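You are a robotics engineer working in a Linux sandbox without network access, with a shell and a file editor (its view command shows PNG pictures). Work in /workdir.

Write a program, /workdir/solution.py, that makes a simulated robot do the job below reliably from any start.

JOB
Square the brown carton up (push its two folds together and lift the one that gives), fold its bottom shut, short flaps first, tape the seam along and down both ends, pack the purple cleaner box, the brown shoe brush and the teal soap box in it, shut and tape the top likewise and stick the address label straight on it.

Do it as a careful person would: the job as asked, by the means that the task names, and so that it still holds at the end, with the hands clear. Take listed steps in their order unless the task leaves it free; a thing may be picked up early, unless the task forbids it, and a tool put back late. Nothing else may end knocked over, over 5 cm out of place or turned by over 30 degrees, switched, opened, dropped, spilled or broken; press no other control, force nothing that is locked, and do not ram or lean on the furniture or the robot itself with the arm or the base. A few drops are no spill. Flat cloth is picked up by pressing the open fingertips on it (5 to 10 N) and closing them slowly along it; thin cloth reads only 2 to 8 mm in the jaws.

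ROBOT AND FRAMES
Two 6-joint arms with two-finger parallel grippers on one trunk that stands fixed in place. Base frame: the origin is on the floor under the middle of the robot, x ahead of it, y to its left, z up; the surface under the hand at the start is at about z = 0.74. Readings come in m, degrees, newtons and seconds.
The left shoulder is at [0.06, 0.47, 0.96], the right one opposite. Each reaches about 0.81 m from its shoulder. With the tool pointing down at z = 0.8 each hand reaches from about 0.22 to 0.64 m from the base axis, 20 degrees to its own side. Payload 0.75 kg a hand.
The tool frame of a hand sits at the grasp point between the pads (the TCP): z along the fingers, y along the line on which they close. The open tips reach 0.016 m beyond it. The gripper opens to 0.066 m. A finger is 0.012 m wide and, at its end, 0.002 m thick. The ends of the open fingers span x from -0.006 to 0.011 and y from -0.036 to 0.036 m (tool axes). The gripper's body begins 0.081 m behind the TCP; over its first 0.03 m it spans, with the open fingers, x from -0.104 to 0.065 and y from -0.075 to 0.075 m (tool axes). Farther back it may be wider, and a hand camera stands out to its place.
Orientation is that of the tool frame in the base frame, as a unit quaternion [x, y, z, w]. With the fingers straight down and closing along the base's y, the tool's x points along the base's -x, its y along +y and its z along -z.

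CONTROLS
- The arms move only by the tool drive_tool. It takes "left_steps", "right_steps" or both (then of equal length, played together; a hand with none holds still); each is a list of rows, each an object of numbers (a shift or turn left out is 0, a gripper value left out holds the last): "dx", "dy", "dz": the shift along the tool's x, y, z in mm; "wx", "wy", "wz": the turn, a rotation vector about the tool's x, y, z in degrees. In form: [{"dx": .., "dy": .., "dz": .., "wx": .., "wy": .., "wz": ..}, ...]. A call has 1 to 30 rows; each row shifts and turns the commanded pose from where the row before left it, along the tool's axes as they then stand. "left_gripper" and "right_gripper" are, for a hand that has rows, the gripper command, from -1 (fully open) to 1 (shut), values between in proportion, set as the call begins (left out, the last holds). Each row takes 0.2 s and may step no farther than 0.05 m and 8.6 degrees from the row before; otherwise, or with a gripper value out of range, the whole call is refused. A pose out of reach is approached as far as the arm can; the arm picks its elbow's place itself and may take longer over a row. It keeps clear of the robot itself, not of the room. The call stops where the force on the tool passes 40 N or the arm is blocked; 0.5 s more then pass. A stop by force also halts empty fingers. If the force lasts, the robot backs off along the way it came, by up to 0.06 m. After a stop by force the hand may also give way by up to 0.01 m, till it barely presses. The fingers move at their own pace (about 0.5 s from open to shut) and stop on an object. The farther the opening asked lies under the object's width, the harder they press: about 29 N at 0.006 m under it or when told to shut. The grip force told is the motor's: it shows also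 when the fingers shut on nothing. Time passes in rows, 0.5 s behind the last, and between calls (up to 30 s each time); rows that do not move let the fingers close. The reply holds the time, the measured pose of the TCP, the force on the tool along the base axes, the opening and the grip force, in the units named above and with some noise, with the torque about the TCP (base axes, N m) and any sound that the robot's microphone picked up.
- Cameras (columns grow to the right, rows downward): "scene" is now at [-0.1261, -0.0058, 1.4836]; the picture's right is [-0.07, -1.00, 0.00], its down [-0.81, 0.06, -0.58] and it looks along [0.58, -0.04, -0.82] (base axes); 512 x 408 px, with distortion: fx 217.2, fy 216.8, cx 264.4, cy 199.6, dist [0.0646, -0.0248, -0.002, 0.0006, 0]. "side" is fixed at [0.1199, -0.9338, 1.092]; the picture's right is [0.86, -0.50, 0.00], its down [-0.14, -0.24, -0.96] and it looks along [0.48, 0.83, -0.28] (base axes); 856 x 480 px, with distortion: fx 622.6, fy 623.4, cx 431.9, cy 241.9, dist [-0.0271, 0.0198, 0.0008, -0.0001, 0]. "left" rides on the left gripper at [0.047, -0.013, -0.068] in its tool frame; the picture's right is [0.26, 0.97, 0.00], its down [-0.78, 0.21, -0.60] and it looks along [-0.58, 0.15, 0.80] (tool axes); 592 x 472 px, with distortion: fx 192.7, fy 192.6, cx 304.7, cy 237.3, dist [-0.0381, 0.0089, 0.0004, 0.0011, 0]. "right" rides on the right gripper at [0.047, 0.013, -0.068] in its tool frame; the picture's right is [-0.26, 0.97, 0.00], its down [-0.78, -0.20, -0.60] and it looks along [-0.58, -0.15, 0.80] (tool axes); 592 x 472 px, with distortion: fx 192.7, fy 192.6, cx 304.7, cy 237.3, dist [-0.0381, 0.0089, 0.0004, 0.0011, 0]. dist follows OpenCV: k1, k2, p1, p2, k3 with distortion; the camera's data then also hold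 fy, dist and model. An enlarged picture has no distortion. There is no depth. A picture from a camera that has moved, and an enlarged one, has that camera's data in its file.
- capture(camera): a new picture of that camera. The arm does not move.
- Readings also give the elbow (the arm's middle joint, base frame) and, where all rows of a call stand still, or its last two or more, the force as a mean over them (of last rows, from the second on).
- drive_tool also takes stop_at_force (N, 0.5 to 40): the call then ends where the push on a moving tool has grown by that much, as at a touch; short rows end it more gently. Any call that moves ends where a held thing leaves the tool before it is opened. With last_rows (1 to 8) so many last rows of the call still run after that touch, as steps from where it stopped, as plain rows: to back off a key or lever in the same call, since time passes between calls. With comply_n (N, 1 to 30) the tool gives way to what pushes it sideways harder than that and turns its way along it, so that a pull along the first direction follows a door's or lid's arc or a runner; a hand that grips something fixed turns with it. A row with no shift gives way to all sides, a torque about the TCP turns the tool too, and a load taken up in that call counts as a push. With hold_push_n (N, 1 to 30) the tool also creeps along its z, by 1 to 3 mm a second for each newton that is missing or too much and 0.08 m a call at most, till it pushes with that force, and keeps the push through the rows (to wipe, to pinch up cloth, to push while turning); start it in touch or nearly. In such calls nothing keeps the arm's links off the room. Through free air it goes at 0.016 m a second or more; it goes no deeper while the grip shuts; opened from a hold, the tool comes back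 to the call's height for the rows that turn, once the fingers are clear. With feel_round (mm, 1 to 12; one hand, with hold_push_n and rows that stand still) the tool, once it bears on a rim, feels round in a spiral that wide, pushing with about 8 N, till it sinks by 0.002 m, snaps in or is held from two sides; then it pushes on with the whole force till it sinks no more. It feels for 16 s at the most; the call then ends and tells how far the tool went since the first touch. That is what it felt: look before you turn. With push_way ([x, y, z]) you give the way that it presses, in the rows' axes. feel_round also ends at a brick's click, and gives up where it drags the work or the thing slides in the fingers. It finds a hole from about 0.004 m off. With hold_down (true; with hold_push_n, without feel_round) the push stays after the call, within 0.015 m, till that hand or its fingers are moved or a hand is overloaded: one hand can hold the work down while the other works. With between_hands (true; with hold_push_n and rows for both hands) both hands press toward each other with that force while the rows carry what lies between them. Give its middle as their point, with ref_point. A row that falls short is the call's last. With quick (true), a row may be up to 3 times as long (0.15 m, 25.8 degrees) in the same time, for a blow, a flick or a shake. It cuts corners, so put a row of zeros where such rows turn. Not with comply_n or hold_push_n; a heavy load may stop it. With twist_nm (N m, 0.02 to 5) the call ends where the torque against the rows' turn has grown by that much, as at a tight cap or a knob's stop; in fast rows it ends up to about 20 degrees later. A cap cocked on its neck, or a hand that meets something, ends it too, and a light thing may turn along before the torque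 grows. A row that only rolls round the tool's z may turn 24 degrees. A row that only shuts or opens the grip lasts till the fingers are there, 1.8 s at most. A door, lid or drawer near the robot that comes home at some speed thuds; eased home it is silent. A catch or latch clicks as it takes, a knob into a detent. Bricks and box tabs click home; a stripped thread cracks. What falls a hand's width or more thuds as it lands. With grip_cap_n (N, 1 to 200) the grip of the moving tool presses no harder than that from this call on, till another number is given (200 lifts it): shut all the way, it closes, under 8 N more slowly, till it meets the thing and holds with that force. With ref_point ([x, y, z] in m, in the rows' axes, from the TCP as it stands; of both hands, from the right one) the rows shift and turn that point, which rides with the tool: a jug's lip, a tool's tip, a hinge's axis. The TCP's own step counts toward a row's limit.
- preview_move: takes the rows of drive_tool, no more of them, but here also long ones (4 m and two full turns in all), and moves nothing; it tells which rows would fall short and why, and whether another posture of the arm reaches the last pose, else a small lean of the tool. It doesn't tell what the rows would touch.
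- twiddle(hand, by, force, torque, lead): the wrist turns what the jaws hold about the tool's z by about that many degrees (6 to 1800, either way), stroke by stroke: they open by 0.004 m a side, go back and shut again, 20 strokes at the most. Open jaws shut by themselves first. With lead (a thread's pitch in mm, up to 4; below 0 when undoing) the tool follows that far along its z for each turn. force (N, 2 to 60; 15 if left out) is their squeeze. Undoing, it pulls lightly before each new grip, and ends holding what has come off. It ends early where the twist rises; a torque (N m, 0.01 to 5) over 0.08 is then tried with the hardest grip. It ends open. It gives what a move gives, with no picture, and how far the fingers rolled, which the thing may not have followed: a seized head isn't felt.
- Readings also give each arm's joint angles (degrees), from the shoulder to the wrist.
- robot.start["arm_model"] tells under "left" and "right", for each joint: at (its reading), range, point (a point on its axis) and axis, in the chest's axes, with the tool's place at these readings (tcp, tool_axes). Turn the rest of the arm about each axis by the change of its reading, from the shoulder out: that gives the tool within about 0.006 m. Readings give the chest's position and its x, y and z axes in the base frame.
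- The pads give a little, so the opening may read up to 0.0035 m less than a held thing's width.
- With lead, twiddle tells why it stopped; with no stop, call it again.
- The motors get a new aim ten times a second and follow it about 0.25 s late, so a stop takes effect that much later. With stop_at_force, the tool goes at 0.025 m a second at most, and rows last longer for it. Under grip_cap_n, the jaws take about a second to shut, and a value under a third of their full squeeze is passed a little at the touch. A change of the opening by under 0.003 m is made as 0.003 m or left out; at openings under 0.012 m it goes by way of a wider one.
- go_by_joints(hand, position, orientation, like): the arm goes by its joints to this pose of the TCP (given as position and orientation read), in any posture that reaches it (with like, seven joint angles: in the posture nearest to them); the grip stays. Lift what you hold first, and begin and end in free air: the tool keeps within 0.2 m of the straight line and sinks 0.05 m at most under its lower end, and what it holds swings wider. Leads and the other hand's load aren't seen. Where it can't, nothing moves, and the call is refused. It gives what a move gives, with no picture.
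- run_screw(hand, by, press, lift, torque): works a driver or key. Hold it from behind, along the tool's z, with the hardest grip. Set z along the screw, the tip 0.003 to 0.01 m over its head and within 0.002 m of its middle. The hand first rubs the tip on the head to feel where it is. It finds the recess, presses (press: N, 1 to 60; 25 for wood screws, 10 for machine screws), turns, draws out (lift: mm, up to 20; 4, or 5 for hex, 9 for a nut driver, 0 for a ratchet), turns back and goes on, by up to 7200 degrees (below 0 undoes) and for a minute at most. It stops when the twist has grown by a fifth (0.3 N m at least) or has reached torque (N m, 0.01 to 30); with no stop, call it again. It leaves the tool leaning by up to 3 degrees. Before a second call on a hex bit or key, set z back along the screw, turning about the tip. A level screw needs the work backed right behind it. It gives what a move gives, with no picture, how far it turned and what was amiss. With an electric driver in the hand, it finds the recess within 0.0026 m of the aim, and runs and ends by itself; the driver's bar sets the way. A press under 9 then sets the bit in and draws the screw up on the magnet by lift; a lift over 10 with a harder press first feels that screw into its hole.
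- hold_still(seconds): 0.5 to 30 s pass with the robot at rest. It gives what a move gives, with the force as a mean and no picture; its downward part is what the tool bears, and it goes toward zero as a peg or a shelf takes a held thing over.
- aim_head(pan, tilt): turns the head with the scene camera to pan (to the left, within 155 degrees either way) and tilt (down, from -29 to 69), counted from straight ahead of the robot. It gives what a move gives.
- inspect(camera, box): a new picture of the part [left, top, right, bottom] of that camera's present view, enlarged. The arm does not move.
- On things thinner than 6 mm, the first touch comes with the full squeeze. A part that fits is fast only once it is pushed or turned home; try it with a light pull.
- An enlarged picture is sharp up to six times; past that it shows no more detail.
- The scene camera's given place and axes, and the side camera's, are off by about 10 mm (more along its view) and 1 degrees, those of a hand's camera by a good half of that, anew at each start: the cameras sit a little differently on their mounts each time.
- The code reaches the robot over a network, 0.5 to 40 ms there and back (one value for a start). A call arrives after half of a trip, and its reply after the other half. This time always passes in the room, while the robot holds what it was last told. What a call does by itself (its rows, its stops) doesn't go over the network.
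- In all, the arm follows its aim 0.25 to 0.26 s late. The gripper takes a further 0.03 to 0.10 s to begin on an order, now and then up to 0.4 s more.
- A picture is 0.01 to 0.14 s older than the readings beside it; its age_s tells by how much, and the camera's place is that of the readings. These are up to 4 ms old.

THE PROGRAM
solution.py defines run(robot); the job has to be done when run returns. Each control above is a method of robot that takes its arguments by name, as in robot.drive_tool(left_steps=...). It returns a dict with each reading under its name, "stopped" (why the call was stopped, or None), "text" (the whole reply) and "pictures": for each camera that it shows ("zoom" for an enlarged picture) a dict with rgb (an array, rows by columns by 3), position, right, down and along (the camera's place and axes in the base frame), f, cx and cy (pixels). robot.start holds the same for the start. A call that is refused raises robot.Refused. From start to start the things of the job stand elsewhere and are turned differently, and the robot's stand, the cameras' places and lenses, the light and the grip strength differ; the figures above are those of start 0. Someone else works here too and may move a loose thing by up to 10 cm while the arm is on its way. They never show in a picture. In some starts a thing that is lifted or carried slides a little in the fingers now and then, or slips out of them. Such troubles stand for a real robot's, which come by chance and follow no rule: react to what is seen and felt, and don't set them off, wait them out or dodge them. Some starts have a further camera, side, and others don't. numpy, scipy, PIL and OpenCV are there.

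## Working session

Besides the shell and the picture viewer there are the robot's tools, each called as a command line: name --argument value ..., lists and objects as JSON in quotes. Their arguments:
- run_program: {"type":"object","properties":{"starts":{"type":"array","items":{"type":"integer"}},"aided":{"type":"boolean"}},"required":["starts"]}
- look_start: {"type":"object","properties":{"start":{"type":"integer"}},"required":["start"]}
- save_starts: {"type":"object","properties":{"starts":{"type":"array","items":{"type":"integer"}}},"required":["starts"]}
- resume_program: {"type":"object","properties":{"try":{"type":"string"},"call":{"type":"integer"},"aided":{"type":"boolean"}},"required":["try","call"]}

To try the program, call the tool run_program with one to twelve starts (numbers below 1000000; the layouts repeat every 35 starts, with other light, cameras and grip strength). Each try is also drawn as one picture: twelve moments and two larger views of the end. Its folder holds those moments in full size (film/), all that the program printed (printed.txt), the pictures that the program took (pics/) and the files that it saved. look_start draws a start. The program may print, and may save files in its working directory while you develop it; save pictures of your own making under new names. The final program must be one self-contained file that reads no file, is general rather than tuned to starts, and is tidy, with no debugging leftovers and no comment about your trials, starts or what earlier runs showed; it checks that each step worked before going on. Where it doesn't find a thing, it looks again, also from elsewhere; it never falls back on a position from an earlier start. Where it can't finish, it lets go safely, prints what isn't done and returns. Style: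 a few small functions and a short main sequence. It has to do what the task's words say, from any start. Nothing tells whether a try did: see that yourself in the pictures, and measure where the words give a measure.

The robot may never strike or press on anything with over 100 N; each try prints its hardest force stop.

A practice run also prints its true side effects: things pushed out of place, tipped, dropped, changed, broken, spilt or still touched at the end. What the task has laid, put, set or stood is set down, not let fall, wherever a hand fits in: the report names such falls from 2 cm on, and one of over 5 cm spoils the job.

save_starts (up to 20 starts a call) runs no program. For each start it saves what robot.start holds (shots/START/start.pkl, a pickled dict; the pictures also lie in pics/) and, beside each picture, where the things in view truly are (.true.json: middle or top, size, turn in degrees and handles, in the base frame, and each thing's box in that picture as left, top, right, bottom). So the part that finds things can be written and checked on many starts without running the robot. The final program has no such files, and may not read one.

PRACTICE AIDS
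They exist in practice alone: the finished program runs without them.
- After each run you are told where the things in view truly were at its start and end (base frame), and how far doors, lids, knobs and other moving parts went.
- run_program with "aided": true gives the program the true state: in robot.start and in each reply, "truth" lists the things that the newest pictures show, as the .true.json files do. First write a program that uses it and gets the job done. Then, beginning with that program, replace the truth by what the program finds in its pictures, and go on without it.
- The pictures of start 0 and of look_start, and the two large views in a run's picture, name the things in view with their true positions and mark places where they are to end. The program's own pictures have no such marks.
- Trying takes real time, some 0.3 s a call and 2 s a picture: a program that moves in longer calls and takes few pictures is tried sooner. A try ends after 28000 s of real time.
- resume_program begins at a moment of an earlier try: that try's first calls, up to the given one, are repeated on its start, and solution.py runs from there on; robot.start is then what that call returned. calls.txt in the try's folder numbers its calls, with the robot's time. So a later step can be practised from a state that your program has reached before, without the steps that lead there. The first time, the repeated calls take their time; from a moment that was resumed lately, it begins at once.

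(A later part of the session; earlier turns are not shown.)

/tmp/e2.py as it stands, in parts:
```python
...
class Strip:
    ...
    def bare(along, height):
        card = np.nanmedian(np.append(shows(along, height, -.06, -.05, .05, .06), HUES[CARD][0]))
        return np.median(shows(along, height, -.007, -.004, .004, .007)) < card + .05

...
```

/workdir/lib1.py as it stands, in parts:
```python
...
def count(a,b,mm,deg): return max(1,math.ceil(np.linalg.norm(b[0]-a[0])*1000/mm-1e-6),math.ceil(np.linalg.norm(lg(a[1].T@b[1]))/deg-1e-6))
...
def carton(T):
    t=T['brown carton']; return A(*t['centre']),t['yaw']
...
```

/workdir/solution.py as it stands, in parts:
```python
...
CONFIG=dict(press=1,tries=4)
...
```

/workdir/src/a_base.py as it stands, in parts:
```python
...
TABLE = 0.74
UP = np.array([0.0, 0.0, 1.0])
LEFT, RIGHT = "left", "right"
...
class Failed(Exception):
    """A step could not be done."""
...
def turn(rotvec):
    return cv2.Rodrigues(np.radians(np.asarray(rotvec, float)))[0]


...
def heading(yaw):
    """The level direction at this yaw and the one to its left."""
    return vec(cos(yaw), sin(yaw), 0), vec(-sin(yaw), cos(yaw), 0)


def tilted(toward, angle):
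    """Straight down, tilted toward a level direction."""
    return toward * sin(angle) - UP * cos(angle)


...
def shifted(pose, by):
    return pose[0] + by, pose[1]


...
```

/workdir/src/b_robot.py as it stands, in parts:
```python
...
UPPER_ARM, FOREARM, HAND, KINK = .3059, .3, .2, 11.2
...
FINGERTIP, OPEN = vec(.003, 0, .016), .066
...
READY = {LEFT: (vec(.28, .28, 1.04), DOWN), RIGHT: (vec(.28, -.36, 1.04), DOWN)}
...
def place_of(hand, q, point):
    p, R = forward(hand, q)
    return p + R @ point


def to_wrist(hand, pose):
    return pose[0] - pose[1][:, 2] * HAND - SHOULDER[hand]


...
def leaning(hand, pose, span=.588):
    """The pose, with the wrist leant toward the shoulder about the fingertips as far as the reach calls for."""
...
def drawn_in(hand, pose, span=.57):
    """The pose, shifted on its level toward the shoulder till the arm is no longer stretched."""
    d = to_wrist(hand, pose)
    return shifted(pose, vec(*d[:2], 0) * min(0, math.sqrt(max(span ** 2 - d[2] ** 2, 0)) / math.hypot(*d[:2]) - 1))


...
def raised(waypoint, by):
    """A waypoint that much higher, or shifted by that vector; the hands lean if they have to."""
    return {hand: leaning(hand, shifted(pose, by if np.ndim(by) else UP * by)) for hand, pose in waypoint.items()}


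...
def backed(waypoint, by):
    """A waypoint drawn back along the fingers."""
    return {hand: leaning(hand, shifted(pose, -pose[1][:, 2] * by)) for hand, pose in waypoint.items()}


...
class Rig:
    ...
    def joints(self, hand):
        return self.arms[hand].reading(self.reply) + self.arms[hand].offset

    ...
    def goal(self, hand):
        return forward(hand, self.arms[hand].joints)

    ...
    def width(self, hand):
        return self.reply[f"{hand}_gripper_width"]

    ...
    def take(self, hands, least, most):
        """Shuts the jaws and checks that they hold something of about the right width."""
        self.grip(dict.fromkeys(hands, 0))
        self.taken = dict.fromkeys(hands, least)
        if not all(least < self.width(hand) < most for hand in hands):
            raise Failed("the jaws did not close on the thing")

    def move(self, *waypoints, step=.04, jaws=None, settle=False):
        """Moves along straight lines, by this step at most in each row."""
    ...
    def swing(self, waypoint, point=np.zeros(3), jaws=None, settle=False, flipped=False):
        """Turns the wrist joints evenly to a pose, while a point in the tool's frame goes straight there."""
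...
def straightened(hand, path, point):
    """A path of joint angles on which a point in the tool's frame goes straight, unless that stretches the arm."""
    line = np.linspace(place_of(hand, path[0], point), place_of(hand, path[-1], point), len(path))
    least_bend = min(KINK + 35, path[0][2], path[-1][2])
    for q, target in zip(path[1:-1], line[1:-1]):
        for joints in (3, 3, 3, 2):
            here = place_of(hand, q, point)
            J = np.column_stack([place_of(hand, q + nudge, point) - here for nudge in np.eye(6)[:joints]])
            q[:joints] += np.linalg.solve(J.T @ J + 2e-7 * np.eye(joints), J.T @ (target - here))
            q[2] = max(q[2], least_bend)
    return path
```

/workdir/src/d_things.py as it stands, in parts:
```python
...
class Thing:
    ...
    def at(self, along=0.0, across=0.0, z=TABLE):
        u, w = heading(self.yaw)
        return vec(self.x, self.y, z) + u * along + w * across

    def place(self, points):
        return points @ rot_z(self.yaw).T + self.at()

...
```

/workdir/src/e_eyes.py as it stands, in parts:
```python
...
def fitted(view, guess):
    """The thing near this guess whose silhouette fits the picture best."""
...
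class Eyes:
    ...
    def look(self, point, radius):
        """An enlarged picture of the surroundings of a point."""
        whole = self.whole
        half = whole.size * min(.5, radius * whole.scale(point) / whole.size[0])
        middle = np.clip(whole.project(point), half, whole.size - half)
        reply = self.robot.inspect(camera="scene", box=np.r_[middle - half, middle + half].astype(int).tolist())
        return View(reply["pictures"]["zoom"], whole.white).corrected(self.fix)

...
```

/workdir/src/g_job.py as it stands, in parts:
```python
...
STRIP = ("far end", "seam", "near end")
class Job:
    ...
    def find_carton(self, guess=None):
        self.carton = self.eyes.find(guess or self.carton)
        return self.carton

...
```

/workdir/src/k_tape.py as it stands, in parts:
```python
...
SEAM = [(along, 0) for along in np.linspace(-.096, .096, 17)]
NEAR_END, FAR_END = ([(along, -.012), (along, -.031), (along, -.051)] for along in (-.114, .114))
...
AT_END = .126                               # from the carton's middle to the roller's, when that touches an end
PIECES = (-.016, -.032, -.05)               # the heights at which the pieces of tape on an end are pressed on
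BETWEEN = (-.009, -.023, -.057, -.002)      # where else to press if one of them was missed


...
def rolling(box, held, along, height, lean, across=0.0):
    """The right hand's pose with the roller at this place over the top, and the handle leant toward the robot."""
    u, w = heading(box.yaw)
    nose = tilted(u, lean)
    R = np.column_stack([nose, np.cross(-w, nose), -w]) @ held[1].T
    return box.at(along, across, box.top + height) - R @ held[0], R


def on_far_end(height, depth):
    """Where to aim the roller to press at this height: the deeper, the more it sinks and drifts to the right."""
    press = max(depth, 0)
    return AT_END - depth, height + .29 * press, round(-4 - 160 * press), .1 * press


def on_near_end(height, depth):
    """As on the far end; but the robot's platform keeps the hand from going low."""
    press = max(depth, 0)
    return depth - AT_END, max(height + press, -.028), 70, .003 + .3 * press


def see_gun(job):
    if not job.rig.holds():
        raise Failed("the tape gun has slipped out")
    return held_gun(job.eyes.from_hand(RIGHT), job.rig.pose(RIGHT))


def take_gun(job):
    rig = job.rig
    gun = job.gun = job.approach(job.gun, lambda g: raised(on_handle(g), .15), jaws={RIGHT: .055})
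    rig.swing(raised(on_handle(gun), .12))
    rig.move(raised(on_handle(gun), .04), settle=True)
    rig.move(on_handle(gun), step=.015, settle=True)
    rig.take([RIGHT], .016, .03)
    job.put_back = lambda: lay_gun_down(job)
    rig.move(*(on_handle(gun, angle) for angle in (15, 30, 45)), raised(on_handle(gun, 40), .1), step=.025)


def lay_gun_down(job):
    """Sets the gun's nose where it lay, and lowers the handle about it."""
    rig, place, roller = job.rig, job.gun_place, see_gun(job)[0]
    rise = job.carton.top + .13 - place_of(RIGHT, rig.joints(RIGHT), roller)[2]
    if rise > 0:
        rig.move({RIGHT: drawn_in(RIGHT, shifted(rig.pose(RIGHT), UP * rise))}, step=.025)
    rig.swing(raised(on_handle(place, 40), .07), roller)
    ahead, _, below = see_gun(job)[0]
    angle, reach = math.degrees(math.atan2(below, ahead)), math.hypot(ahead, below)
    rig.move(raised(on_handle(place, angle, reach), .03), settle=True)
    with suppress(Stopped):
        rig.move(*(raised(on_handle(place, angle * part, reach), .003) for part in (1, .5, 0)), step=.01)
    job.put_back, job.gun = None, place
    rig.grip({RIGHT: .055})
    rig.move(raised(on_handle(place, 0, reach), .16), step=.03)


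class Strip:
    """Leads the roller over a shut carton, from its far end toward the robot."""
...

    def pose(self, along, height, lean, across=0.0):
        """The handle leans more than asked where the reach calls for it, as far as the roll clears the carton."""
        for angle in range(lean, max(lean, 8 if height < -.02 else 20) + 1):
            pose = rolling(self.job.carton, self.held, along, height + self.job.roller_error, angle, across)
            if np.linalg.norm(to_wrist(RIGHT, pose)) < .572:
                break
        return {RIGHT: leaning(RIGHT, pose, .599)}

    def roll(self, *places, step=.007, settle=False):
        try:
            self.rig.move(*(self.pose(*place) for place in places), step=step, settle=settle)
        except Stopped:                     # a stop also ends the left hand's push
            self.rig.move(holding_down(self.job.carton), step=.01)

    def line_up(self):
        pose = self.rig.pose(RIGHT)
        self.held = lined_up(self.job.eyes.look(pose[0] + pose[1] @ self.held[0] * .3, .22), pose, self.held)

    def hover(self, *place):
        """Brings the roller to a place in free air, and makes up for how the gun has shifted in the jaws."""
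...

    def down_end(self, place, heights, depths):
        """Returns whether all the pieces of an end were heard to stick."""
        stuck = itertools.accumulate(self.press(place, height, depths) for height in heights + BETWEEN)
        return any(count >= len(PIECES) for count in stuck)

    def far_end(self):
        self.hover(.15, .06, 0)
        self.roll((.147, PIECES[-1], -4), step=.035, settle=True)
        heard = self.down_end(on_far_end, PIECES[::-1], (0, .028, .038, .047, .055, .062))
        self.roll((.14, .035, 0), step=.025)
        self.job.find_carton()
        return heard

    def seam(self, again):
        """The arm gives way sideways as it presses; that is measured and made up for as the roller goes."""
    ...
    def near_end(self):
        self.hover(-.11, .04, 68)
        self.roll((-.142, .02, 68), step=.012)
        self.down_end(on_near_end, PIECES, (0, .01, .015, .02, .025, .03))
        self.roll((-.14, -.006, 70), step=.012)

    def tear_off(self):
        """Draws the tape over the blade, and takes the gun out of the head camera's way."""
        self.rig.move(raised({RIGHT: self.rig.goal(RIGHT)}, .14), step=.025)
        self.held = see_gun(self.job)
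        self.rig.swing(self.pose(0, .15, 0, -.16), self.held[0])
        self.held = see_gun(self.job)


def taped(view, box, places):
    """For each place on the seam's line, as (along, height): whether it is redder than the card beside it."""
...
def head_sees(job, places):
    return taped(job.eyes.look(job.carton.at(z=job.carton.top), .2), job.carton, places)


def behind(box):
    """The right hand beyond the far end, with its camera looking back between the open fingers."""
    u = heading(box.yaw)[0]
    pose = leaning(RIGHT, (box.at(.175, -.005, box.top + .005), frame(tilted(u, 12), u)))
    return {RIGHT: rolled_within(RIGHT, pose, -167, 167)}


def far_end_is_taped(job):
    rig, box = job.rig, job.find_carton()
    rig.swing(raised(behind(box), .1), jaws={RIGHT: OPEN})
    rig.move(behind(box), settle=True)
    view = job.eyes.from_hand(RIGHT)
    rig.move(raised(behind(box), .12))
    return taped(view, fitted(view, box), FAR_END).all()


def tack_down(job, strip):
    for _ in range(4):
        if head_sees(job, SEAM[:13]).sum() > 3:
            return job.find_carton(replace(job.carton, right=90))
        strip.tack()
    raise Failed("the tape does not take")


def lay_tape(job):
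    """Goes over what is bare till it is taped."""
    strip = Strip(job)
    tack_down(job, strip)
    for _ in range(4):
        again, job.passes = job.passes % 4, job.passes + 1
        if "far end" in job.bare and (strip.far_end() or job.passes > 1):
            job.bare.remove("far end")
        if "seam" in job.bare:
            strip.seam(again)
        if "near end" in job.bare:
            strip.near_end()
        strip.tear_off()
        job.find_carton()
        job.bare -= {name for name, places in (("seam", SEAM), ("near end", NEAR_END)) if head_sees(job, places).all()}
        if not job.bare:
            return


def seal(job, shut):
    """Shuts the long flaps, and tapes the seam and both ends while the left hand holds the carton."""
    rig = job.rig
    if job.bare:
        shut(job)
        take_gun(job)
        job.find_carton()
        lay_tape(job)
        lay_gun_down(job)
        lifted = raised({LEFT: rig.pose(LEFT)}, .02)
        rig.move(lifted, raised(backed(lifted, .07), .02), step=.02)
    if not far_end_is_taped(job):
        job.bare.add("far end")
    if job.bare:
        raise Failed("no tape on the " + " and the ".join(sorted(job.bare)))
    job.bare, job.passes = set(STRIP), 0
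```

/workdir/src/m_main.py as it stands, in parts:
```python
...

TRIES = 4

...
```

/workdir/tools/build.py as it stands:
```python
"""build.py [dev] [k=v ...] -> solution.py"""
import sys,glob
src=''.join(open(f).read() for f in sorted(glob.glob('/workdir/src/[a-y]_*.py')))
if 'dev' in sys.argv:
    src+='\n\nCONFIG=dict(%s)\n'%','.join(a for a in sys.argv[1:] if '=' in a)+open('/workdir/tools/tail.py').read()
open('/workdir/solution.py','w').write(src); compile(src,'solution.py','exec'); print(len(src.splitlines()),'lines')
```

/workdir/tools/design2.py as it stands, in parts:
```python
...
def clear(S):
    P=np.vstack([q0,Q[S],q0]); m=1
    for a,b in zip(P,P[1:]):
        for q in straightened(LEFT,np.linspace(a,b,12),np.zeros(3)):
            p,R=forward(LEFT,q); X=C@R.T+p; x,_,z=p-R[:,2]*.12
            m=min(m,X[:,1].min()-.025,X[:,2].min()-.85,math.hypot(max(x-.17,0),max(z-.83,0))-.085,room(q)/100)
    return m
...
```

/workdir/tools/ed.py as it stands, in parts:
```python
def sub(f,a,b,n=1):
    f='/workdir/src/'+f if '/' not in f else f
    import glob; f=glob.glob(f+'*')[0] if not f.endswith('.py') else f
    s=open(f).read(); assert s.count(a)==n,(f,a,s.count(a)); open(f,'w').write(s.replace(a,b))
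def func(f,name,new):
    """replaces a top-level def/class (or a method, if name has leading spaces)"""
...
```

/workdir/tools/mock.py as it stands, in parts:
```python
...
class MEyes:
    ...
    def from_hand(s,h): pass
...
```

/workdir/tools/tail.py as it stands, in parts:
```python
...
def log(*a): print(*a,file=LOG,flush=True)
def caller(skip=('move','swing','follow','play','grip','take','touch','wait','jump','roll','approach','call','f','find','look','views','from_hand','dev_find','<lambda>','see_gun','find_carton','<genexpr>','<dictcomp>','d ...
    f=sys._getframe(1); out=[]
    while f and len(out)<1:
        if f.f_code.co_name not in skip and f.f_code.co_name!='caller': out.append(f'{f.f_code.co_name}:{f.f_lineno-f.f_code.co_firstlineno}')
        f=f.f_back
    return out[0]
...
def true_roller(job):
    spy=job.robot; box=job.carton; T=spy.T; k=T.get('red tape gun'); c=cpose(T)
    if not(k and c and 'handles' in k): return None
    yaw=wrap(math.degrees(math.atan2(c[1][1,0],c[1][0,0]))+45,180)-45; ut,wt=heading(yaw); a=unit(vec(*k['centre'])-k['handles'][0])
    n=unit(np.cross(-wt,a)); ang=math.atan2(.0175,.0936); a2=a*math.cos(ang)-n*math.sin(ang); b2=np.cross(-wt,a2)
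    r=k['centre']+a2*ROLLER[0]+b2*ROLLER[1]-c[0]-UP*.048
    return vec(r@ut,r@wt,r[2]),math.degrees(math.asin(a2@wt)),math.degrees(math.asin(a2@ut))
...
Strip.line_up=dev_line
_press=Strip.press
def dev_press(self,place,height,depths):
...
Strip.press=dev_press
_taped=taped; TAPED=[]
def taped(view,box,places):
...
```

```bash
cd /workdir/tools && cat ed.py && cp -r ../src ../src_bak_093 && cat > /tmp/e1.py <<'EOF'
from ed import *
sub('k_','''PIECES = (-.016, -.032, -.05)               # the heights at which the pieces of tape on an end are pressed on
BETWEEN = (-.009, -.023, -.057, -.002)      # where else to press if one of them was missed
''','''STROKES = ((-.031, -.031), (-.044, -.054), (-.016, -.006))      # on an end: from which height to which
''')
func('k_','rolling','''def rolling(box, held, along, height, across, lean, tilt):
    """The right hand's pose with the roller at this place over the top; the handle leans back and tilts right."""
    u, w = heading(box.yaw)
    nose = tilted(u, lean)
    R = turn(u * tilt) @ np.column_stack([nose, np.cross(-w, nose), -w]) @ held[1].T
    return box.at(along, across, box.top + height) - R @ held[0], R
''')
sub('k_','''def on_far_end(height, depth):
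    """Where to aim the roller to press at this height: the deeper, the more it sinks and drifts to the right."""
    press = max(depth, 0)
    return AT_END - depth, height + .29 * press, round(-4 - 160 * press), .1 * press


def on_near_end(height, depth):
    """As on the far end; but the robot's platform keeps the hand from going low."""
    press = max(depth, 0)
    return depth - AT_END, max(height + press, -.028), 70, .003 + .3 * press


''','')
sub('k_','rig.take([RIGHT], .016, .03)','rig.take([RIGHT], .012, .03)')
sub('k_','''def lay_gun_down(job):''','''def lift_gun(rig, by):
    rig.move({RIGHT: drawn_in(RIGHT, shifted(rig.pose(RIGHT), UP * by), .55)}, step=.025)


def lay_gun_down(job):''')
sub('k_','''    rise = job.carton.top + .13 - place_of(RIGHT, rig.joints(RIGHT), roller)[2]
    if rise > 0:
        rig.move({RIGHT: drawn_in(RIGHT, shifted(rig.pose(RIGHT), UP * rise))}, step=.025)
''','''    lift_gun(rig, max(0, job.carton.top + .13 - place_of(RIGHT, rig.joints(RIGHT), roller)[2]))
''')
func('k_','    pose','''    def pose(self, along, height, lean, across=0.0):
        """Where the reach calls for it the handle leans more than asked or, if it is to lean away, tilts."""
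        ways = [(lean, tilt) for tilt in range(20)] if lean < 0 else [(max(lean, more), 0) for more in range(46)]
        for way in ways:
            pose = rolling(self.job.carton, self.held, along, height + self.job.roller_error, across, *way)
            if np.linalg.norm(to_wrist(RIGHT, pose)) < .562:
                break
        return {RIGHT: leaning(RIGHT, pose, .58)}

    def on_far_end(self, height, depth):
        """Where to aim the roller to press at this height: the deeper, the more it sinks and drifts to the right."""
        press = max(depth, 0)
        return AT_END - depth, height + .29 * press, -4 - 160 * press, .1 * press

    def on_near_end(self, height, depth):
        """As on the far end; but the robot's platform keeps the hand from going low."""
        lowest = TABLE + .067 - self.job.carton.top
        return depth - AT_END, max(height + 1.4 * max(depth - .007, 0), lowest), 70, .003 + .3 * max(depth, 0)
''')
func('k_','    hover','''    def adjust(self, *place):
        """Makes up for how the gun has shifted in the jaws."""
        self.held = see_gun(self.job)
        self.line_up()
        self.roll(place, step=.03, settle=True)

    def hover(self, *place):
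        self.rig.swing(self.pose(*place), self.held[0])
        self.adjust(*place)
''')
func('k_','    press','''    def stroke(self, place, start, end, depths):
        """Presses the roller on an end, harder and harder till the tape is heard to take; returns how deep."""
        self.roll(place(start, -.016), step=.012)
        self.adjust(*place(start, -.016))
        self.rig.heard.clear()
        for depth in depths:
            self.roll(place(start, depth))
            if "rip" in self.rig.heard:
                break
        self.roll(place(end, depth))
        self.roll(place(end, 0), place(end, -.016), step=.012)
        return depth if "rip" in self.rig.heard else None
''')
func('k_','    down_end','''    def down_end(self, place, depths):
        """Tapes an end in short strokes; those after the first need to be little harder than it."""
        enough = depths[-1]
        for start, end in STROKES:
            depth = self.stroke(place, start, end, [depth for depth in depths if depth <= enough])
            if depth is None:
                depth = self.stroke(place, start, start + .7 * (start - end), depths)
            enough = depths[-1] if depth is None else max(depth + .011, depths[2])
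''')
func('k_','    far_end','''    def far_end(self):
        self.hover(.15, .06, 0)
        self.roll((.147, -.02, -4), step=.035)
        self.down_end(self.on_far_end, (0, .028, .038, .047, .055))
        self.roll((.14, .035, 0), step=.025)
        self.job.find_carton()
''')
sub('k_','self.down_end(on_near_end, PIECES, (0, .01, .015, .02, .025, .03))','self.down_end(self.on_near_end, (0, .01, .015, .02, .025))')
sub('k_','self.rig.move(raised({RIGHT: self.rig.goal(RIGHT)}, .14), step=.025)','lift_gun(self.rig, .14)')
func('k_','far_end_is_taped','''def far_end_taped(job):
    rig, box = job.rig, job.find_carton()
    rig.swing(raised(behind(box), .1), jaws={RIGHT: OPEN})
    rig.move(behind(box), settle=True)
    view = job.eyes.from_hand(RIGHT)
    rig.move(raised(behind(box), .12))
    return taped(view, fitted(view, box), FAR_END)
''')
func('k_','lay_tape','''def lay_tape(job):
    """Goes over what is bare."""
    strip = Strip(job)
    tack_down(job, strip)
    if "far end" in job.bare:
        strip.far_end()
    if "seam" in job.bare:
        strip.seam(job.passes % 4)
    if "near end" in job.bare:
        strip.near_end()
    strip.tear_off()
    job.passes += 1


def find_bare(job):
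    """What is still to be taped; after two passes, 4 cm down an end will do."""
    far, needed = far_end_taped(job), 3 if job.passes < 2 else 2
    job.rig.swing({RIGHT: READY[RIGHT]})
    seen = far[:needed], head_sees(job, SEAM), head_sees(job, NEAR_END)[:needed]
    return {name for name, places in zip(STRIP, seen) if not places.all()}
''')
func('k_','seal','''def seal(job, shut):
    """Shuts the long flaps, and tapes the seam and both ends while the left hand holds the carton."""
    rig = job.rig
    if job.bare:
        shut(job)
        take_gun(job)
        job.find_carton()
        lay_tape(job)
        lay_gun_down(job)
        lifted = raised({LEFT: rig.pose(LEFT)}, .02)
        rig.move(lifted, raised(backed(lifted, .07), .02), step=.02)
    job.bare = find_bare(job)
    if job.bare:
        raise Failed("tape is missing on the " + " and the ".join(sorted(job.bare)))
    job.bare, job.passes = set(STRIP), 0
''')
sub('b_','min(KINK + 35,','min(KINK + 48,')
sub('m_','TRIES = 4','TRIES = 6')
EOF
PYTHONPATH=. python /tmp/e1.py; sed -n 1,76p ../src/j_fold.py; sed -n 134,260p ../src/j_fold.py
```

```text
def sub(f,a,b,n=1):
    f='/workdir/src/'+f if '/' not in f else f
    import glob; f=glob.glob(f+'*')[0] if not f.endswith('.py') else f
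    s=open(f).read(); assert s.count(a)==n,(f,a,s.count(a)); open(f,'w').write(s.replace(a,b))
def func(f,name,new):
    """replaces a top-level def/class (or a method, if name has leading spaces)"""
    import glob,re; f=glob.glob('/workdir/src/'+f+'*')[0]; s=open(f).read(); ind=len(name)-len(name.lstrip()); name=name.strip()
    m=re.search(r'^'+' '*ind+r'(def|class) '+name+r'\b',s,re.M); assert m,name
    e=re.search(r'\n+(?= {0,%d}\S)'%ind,s[m.end():]); end=m.end()+e.start() if e else len(s.rstrip('\n'))
    if new: s=s[:m.start()]+new.strip('\n')+s[end:]
    else: s=s[:m.start()]+s[end:].lstrip('\n')
    open(f,'w').write(s)


# ------------------------------------------------------------------ folding, turning and opening the flaps

SHORT, LONG = {LEFT: "near", RIGHT: "far"}, {LEFT: "left", RIGHT: "right"}


def cradle(box, flap, angle, radius, off, tilt):
    """The upper of two open fingers on a flap; the lower one is outside the wall."""
    point, inward = box.on_flap(flap, angle, radius, off)
    x = np.cross(UP, inward)
    return by_tip(point - (inward * cos(tilt) + UP * sin(tilt)) * OPEN / 2, frame(tilted(inward, tilt), -x * np.sign(x[0])))


def outward(box, waypoint, by, flaps=LONG):
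    """A waypoint with each hand shifted away from its flap's side of the carton."""
    return {hand: shifted(pose, -box.on_flap(flaps[hand], 0, 0, 0)[1] * by) for hand, pose in waypoint.items()}


def creasing(box, angle):
    radius, off, tilt = (np.interp(angle, (0, 60, 90, 120, 152), values) for values in (
        (.052, .045, .042, .045, .054), (.005, .005, .001, -.003, -.014), (40, 37, 35, 31, 27)))
    return both(lambda hand: cradle(box, SHORT[hand], angle, radius, off, tilt))


def crease_bottom(job):
    """Folds both short flaps far into the carton at once, so that they stay shut and it does not tip."""
    rig = job.rig
    rig.move(outward(job.carton, rig.poses(), .05, SHORT), jaws=dict.fromkeys(SIDE, OPEN))
    box = job.approach(job.carton, lambda b: raised(outward(b, creasing(b, -15), .025, SHORT), .06))
    rig.move(creasing(box, -15), settle=True)
    rig.move(*(creasing(box, angle) for angle in np.linspace(0, 152, 9)), step=.015)
    jammed = max(map(rig.lag, SIDE)) > .03
    rig.wait(9)
    out = creasing(box, 90)
    rig.move(creasing(box, 130), creasing(box, 100), raised(out, .03), raised(outward(box, out, .04, SHORT), .14),
             step=.03)
    job.find_carton(replace(box, near=95, far=95))
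    if jammed:
        raise Failed("the short flaps did not fold in")


def on_long_flaps(box):
    """Both hands pinching the upright long flaps from above."""
    u = heading(box.yaw)[0]
    return {LEFT: by_tip(box.at(-.05, .077, box.middle + .096), frame(tilted(u, 32), -u)),
            RIGHT: by_tip(box.at(.05, -.077, box.middle + .096), frame(-UP, u))}


def turn_to_work(job):
    """Carries the carton to the work spot and turns its seam to where the gun can follow it."""
    rig, spot = job.rig, work_spot(job, legs=True)
    if job.find_carton().is_at(spot, .015, 7):
        return
    box = job.approach(job.carton, lambda b: raised(on_long_flaps(b), .06), jaws=dict.fromkeys(SIDE, .04), settle=True)
    rig.move(on_long_flaps(box), step=.02, settle=True)
    rig.take(SIDE, .001, .014)
    job.put_back = lambda: rig.move(raised(rig.poses(), -.015), step=.006)
    rig.move(*(raised(on_long_flaps(box.toward(spot, part)), .018) for part in np.linspace(0, 1, 8)), step=.025,
             settle=True)
    rig.move(raised(on_long_flaps(spot), .001), step=.006)
    job.put_back = None
    rig.grip(dict.fromkeys(SIDE, .04))
    rig.move(raised(on_long_flaps(spot), .06), step=.025)
    if not job.find_carton(box.toward(spot, 1)).is_at(spot, .025, 10):
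        raise Failed("the carton is not at the work spot")


def folding(box, angle, hands=SIDE, radius=None):
    """The hands on the long flaps; at 90 and beyond they hold them shut."""
    radius = radius or np.interp(angle, (20, 60, 90), (.058, .05, .044))
    off = np.interp(angle, (90, 100), (.005, -.012))
    return {hand: cradle(box, LONG[hand], min(angle, 90), radius, off, np.interp(angle, (0, 70), (45, 38)))
            for hand in hands}


    job.carton = spot
    with suppress(Stopped):
        rig.move(squeezing(spot, .072, 180), step=.015)
        rig.move(squeezing(spot, .056, 180), step=.004)
    rig.move(spit(spot, .056, 180, .092), spit(spot, .13, 180, .098), spit(spot, .2, 180, .12), step=.025)
    job.find_carton(spot)


def spreading(box, angle):
    def pose(hand):
        point, inward = box.on_flap(LONG[hand], angle, .05, np.interp(angle, (-50, 0), (-.006, -.036)))
        return by_tip(point - SIDE[hand] * heading(box.yaw)[0] * .02, frame(tilted(inward, 20), inward))

    return both(pose)


def open_top(job):
    """Bends both long top flaps outward, to let the hand in."""
    rig = job.rig
    box = job.approach(job.carton, lambda b: raised(spreading(b, 0), .07), jaws=dict.fromkeys(SIDE, 0))
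    rig.move(spreading(box, 0), settle=True)
    rig.move(*(spreading(box, angle) for angle in np.linspace(0, -95, 8)), step=.018)
    rig.wait(3)
    rig.move(spreading(box, -60), raised(spreading(box, -50), .12))
    rig.swing({RIGHT: (vec(.3, box.y - .3, 1.0), DOWN)})
    box = job.find_carton(replace(box, left=-45, right=-45))
    if max(box.left, box.right) > -25:
        raise Failed("the long flaps did not stay open")


def on_short_flaps(box, angle):
    """The shut fingers on the short top flaps, each hand leaning to its own side."""
    w, off = heading(box.yaw)[1], np.interp(angle, (60, 115), (.005, -.002))

    def pose(hand, tilt, off):
        point, inward = box.on_flap(SHORT[hand], angle, .052, off)
        x = SIDE[hand] * w
        return leaning(hand, by_tip(point, frame(tilted(inward, tilt) * cos(20) - x * sin(20), x)))

    return {LEFT: pose(LEFT, np.interp(angle, (0, 90), (35, 28)), off),
            RIGHT: pose(RIGHT, 0, off + np.interp(angle, (0, 60), (.008, 0)))}


def crease_top(job):
    rig = job.rig
    box = job.approach(job.carton, lambda b: raised(outward(b, on_short_flaps(b, -15), .02, SHORT), .06),
                       jaws=dict.fromkeys(SIDE, 0))
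    rig.move(on_short_flaps(box, -15), settle=True)
    rig.move(*(on_short_flaps(box, angle) for angle in np.linspace(0, 115, 7)), step=.015)
    rig.wait(6)
    rig.move(on_short_flaps(box, 90), raised(on_short_flaps(box, 80), .06), step=.03)
    box = job.find_carton(replace(box, near=68, far=68))
    if min(box.near, box.far) < 35:
        raise Failed("the short flaps did not fold in")


def wedge(box):
    """The open right hand holding both short top flaps down: one with its far tip, one with its near finger."""
    u, w = heading(box.yaw)
    R = turn(u * 8) @ frame(tilted(u, 28), w)
    pose = by_tip(box.at(.055, -.025, box.middle + .044) - R[:, 1] * np.sign(R[:, 1] @ u) * OPEN / 2, R)
    return {RIGHT: rolled_within(RIGHT, pose, -163, 0)}


def shut_top(job):
    """Folds the left long flap over the short ones while they are held down, then the right one."""
    rig, box = job.rig, job.find_carton()
    if box.left > 0:
        return shut_long_flaps(job)
    rig.move(outward(box, outward(box, raised(rig.poses(), .02), .04), .02, SHORT))
    rig.swing(folding(box, -55, [LEFT], .17), jaws={LEFT: OPEN})
    box = job.approach(box, lambda b: raised(wedge(b), .07), jaws={RIGHT: OPEN})
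    rig.move(folding(box, -72, [LEFT], .11) | raised(wedge(box), .04), settle=True)
    rig.move(raised(wedge(box), -.006), step=.008)
    rig.move(*(folding(box, angle, [LEFT]) for angle in (-60, -40, -20, 0, 20, 40, 55)), step=.016)
    rig.move(*(outward(box, backed(wedge(box), back), out) for back, out in ((.06, .01), (.13, .05))), step=.025)
    rig.swing(folding(box, -45, [RIGHT], .17))
    rig.move(folding(box, -72, [RIGHT], .11))
    rig.move(*(folding(box, angle, [RIGHT]) for angle in (-60, -40, -20, 0, 20, 40, 55)), step=.02)
    hold_shut(job, box)
```

```bash
cd /workdir/tools && python - <<'EOF'
s=open('tail.py').read()
a=s.index('_press=Strip.press'); b=s.index('_taped=taped')
s=s[:a]+'''_stroke=Strip.stroke
def dev_stroke(self,place,start,end,depths):
    job=self.job; rig=self.rig; old=self.roll; seen=[]; calls=[]
    def roll(*p,**k):
        old(*p,**k)
        if len(p)!=1 or k: return
        calls.append(p[0]); rolled=bool(seen)
        if rolled or 'rip' in rig.heard or len(calls)==len(depths):
            t=None
            if CONFIG.get('press'): job.eyes.look(job.carton.at(z=.83),.27); t=true_roller(job)
            seen.append((f"d{1000*depths[len(calls)-1]:.0f} " if not rolled else '> ')+(f"TRUE{np.round(1000*t[0]).astype(int)} y{t[1]:.0f} l{t[2]:.0f} " if t else '')+f"w{1000*rig.width(RIGHT):.1f} "+'R'*rig.heard.count('rip'))
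    self.roll=roll
    try: r=_stroke(self,place,start,end,depths)
    finally: del self.roll
    log(f"D {place.__name__[3:-4]} h{1000*start:.0f} sag{math.degrees(math.asin(self.held[1][2,0])):.0f}",*seen); return r
Strip.stroke=dev_stroke
'''+s[b:]
s=s.replace("'dev_press','press','down_end'","'dev_stroke','stroke','down_end','adjust','lift_gun'")
open('tail.py','w').write(s)
EOF
python build.py dev tries=4 && timeout 900 python fake.py 5 x 2>&1 | tail -8
```

```text
2147 lines
park: the cleaner box did not get to its place
park: the cleaner box did not get to its place
park: the cleaner box did not get to its place
park: the cleaner box did not get to its place
Not done: clear the work place; square the carton up; stand it on its top flaps; fold the 
```

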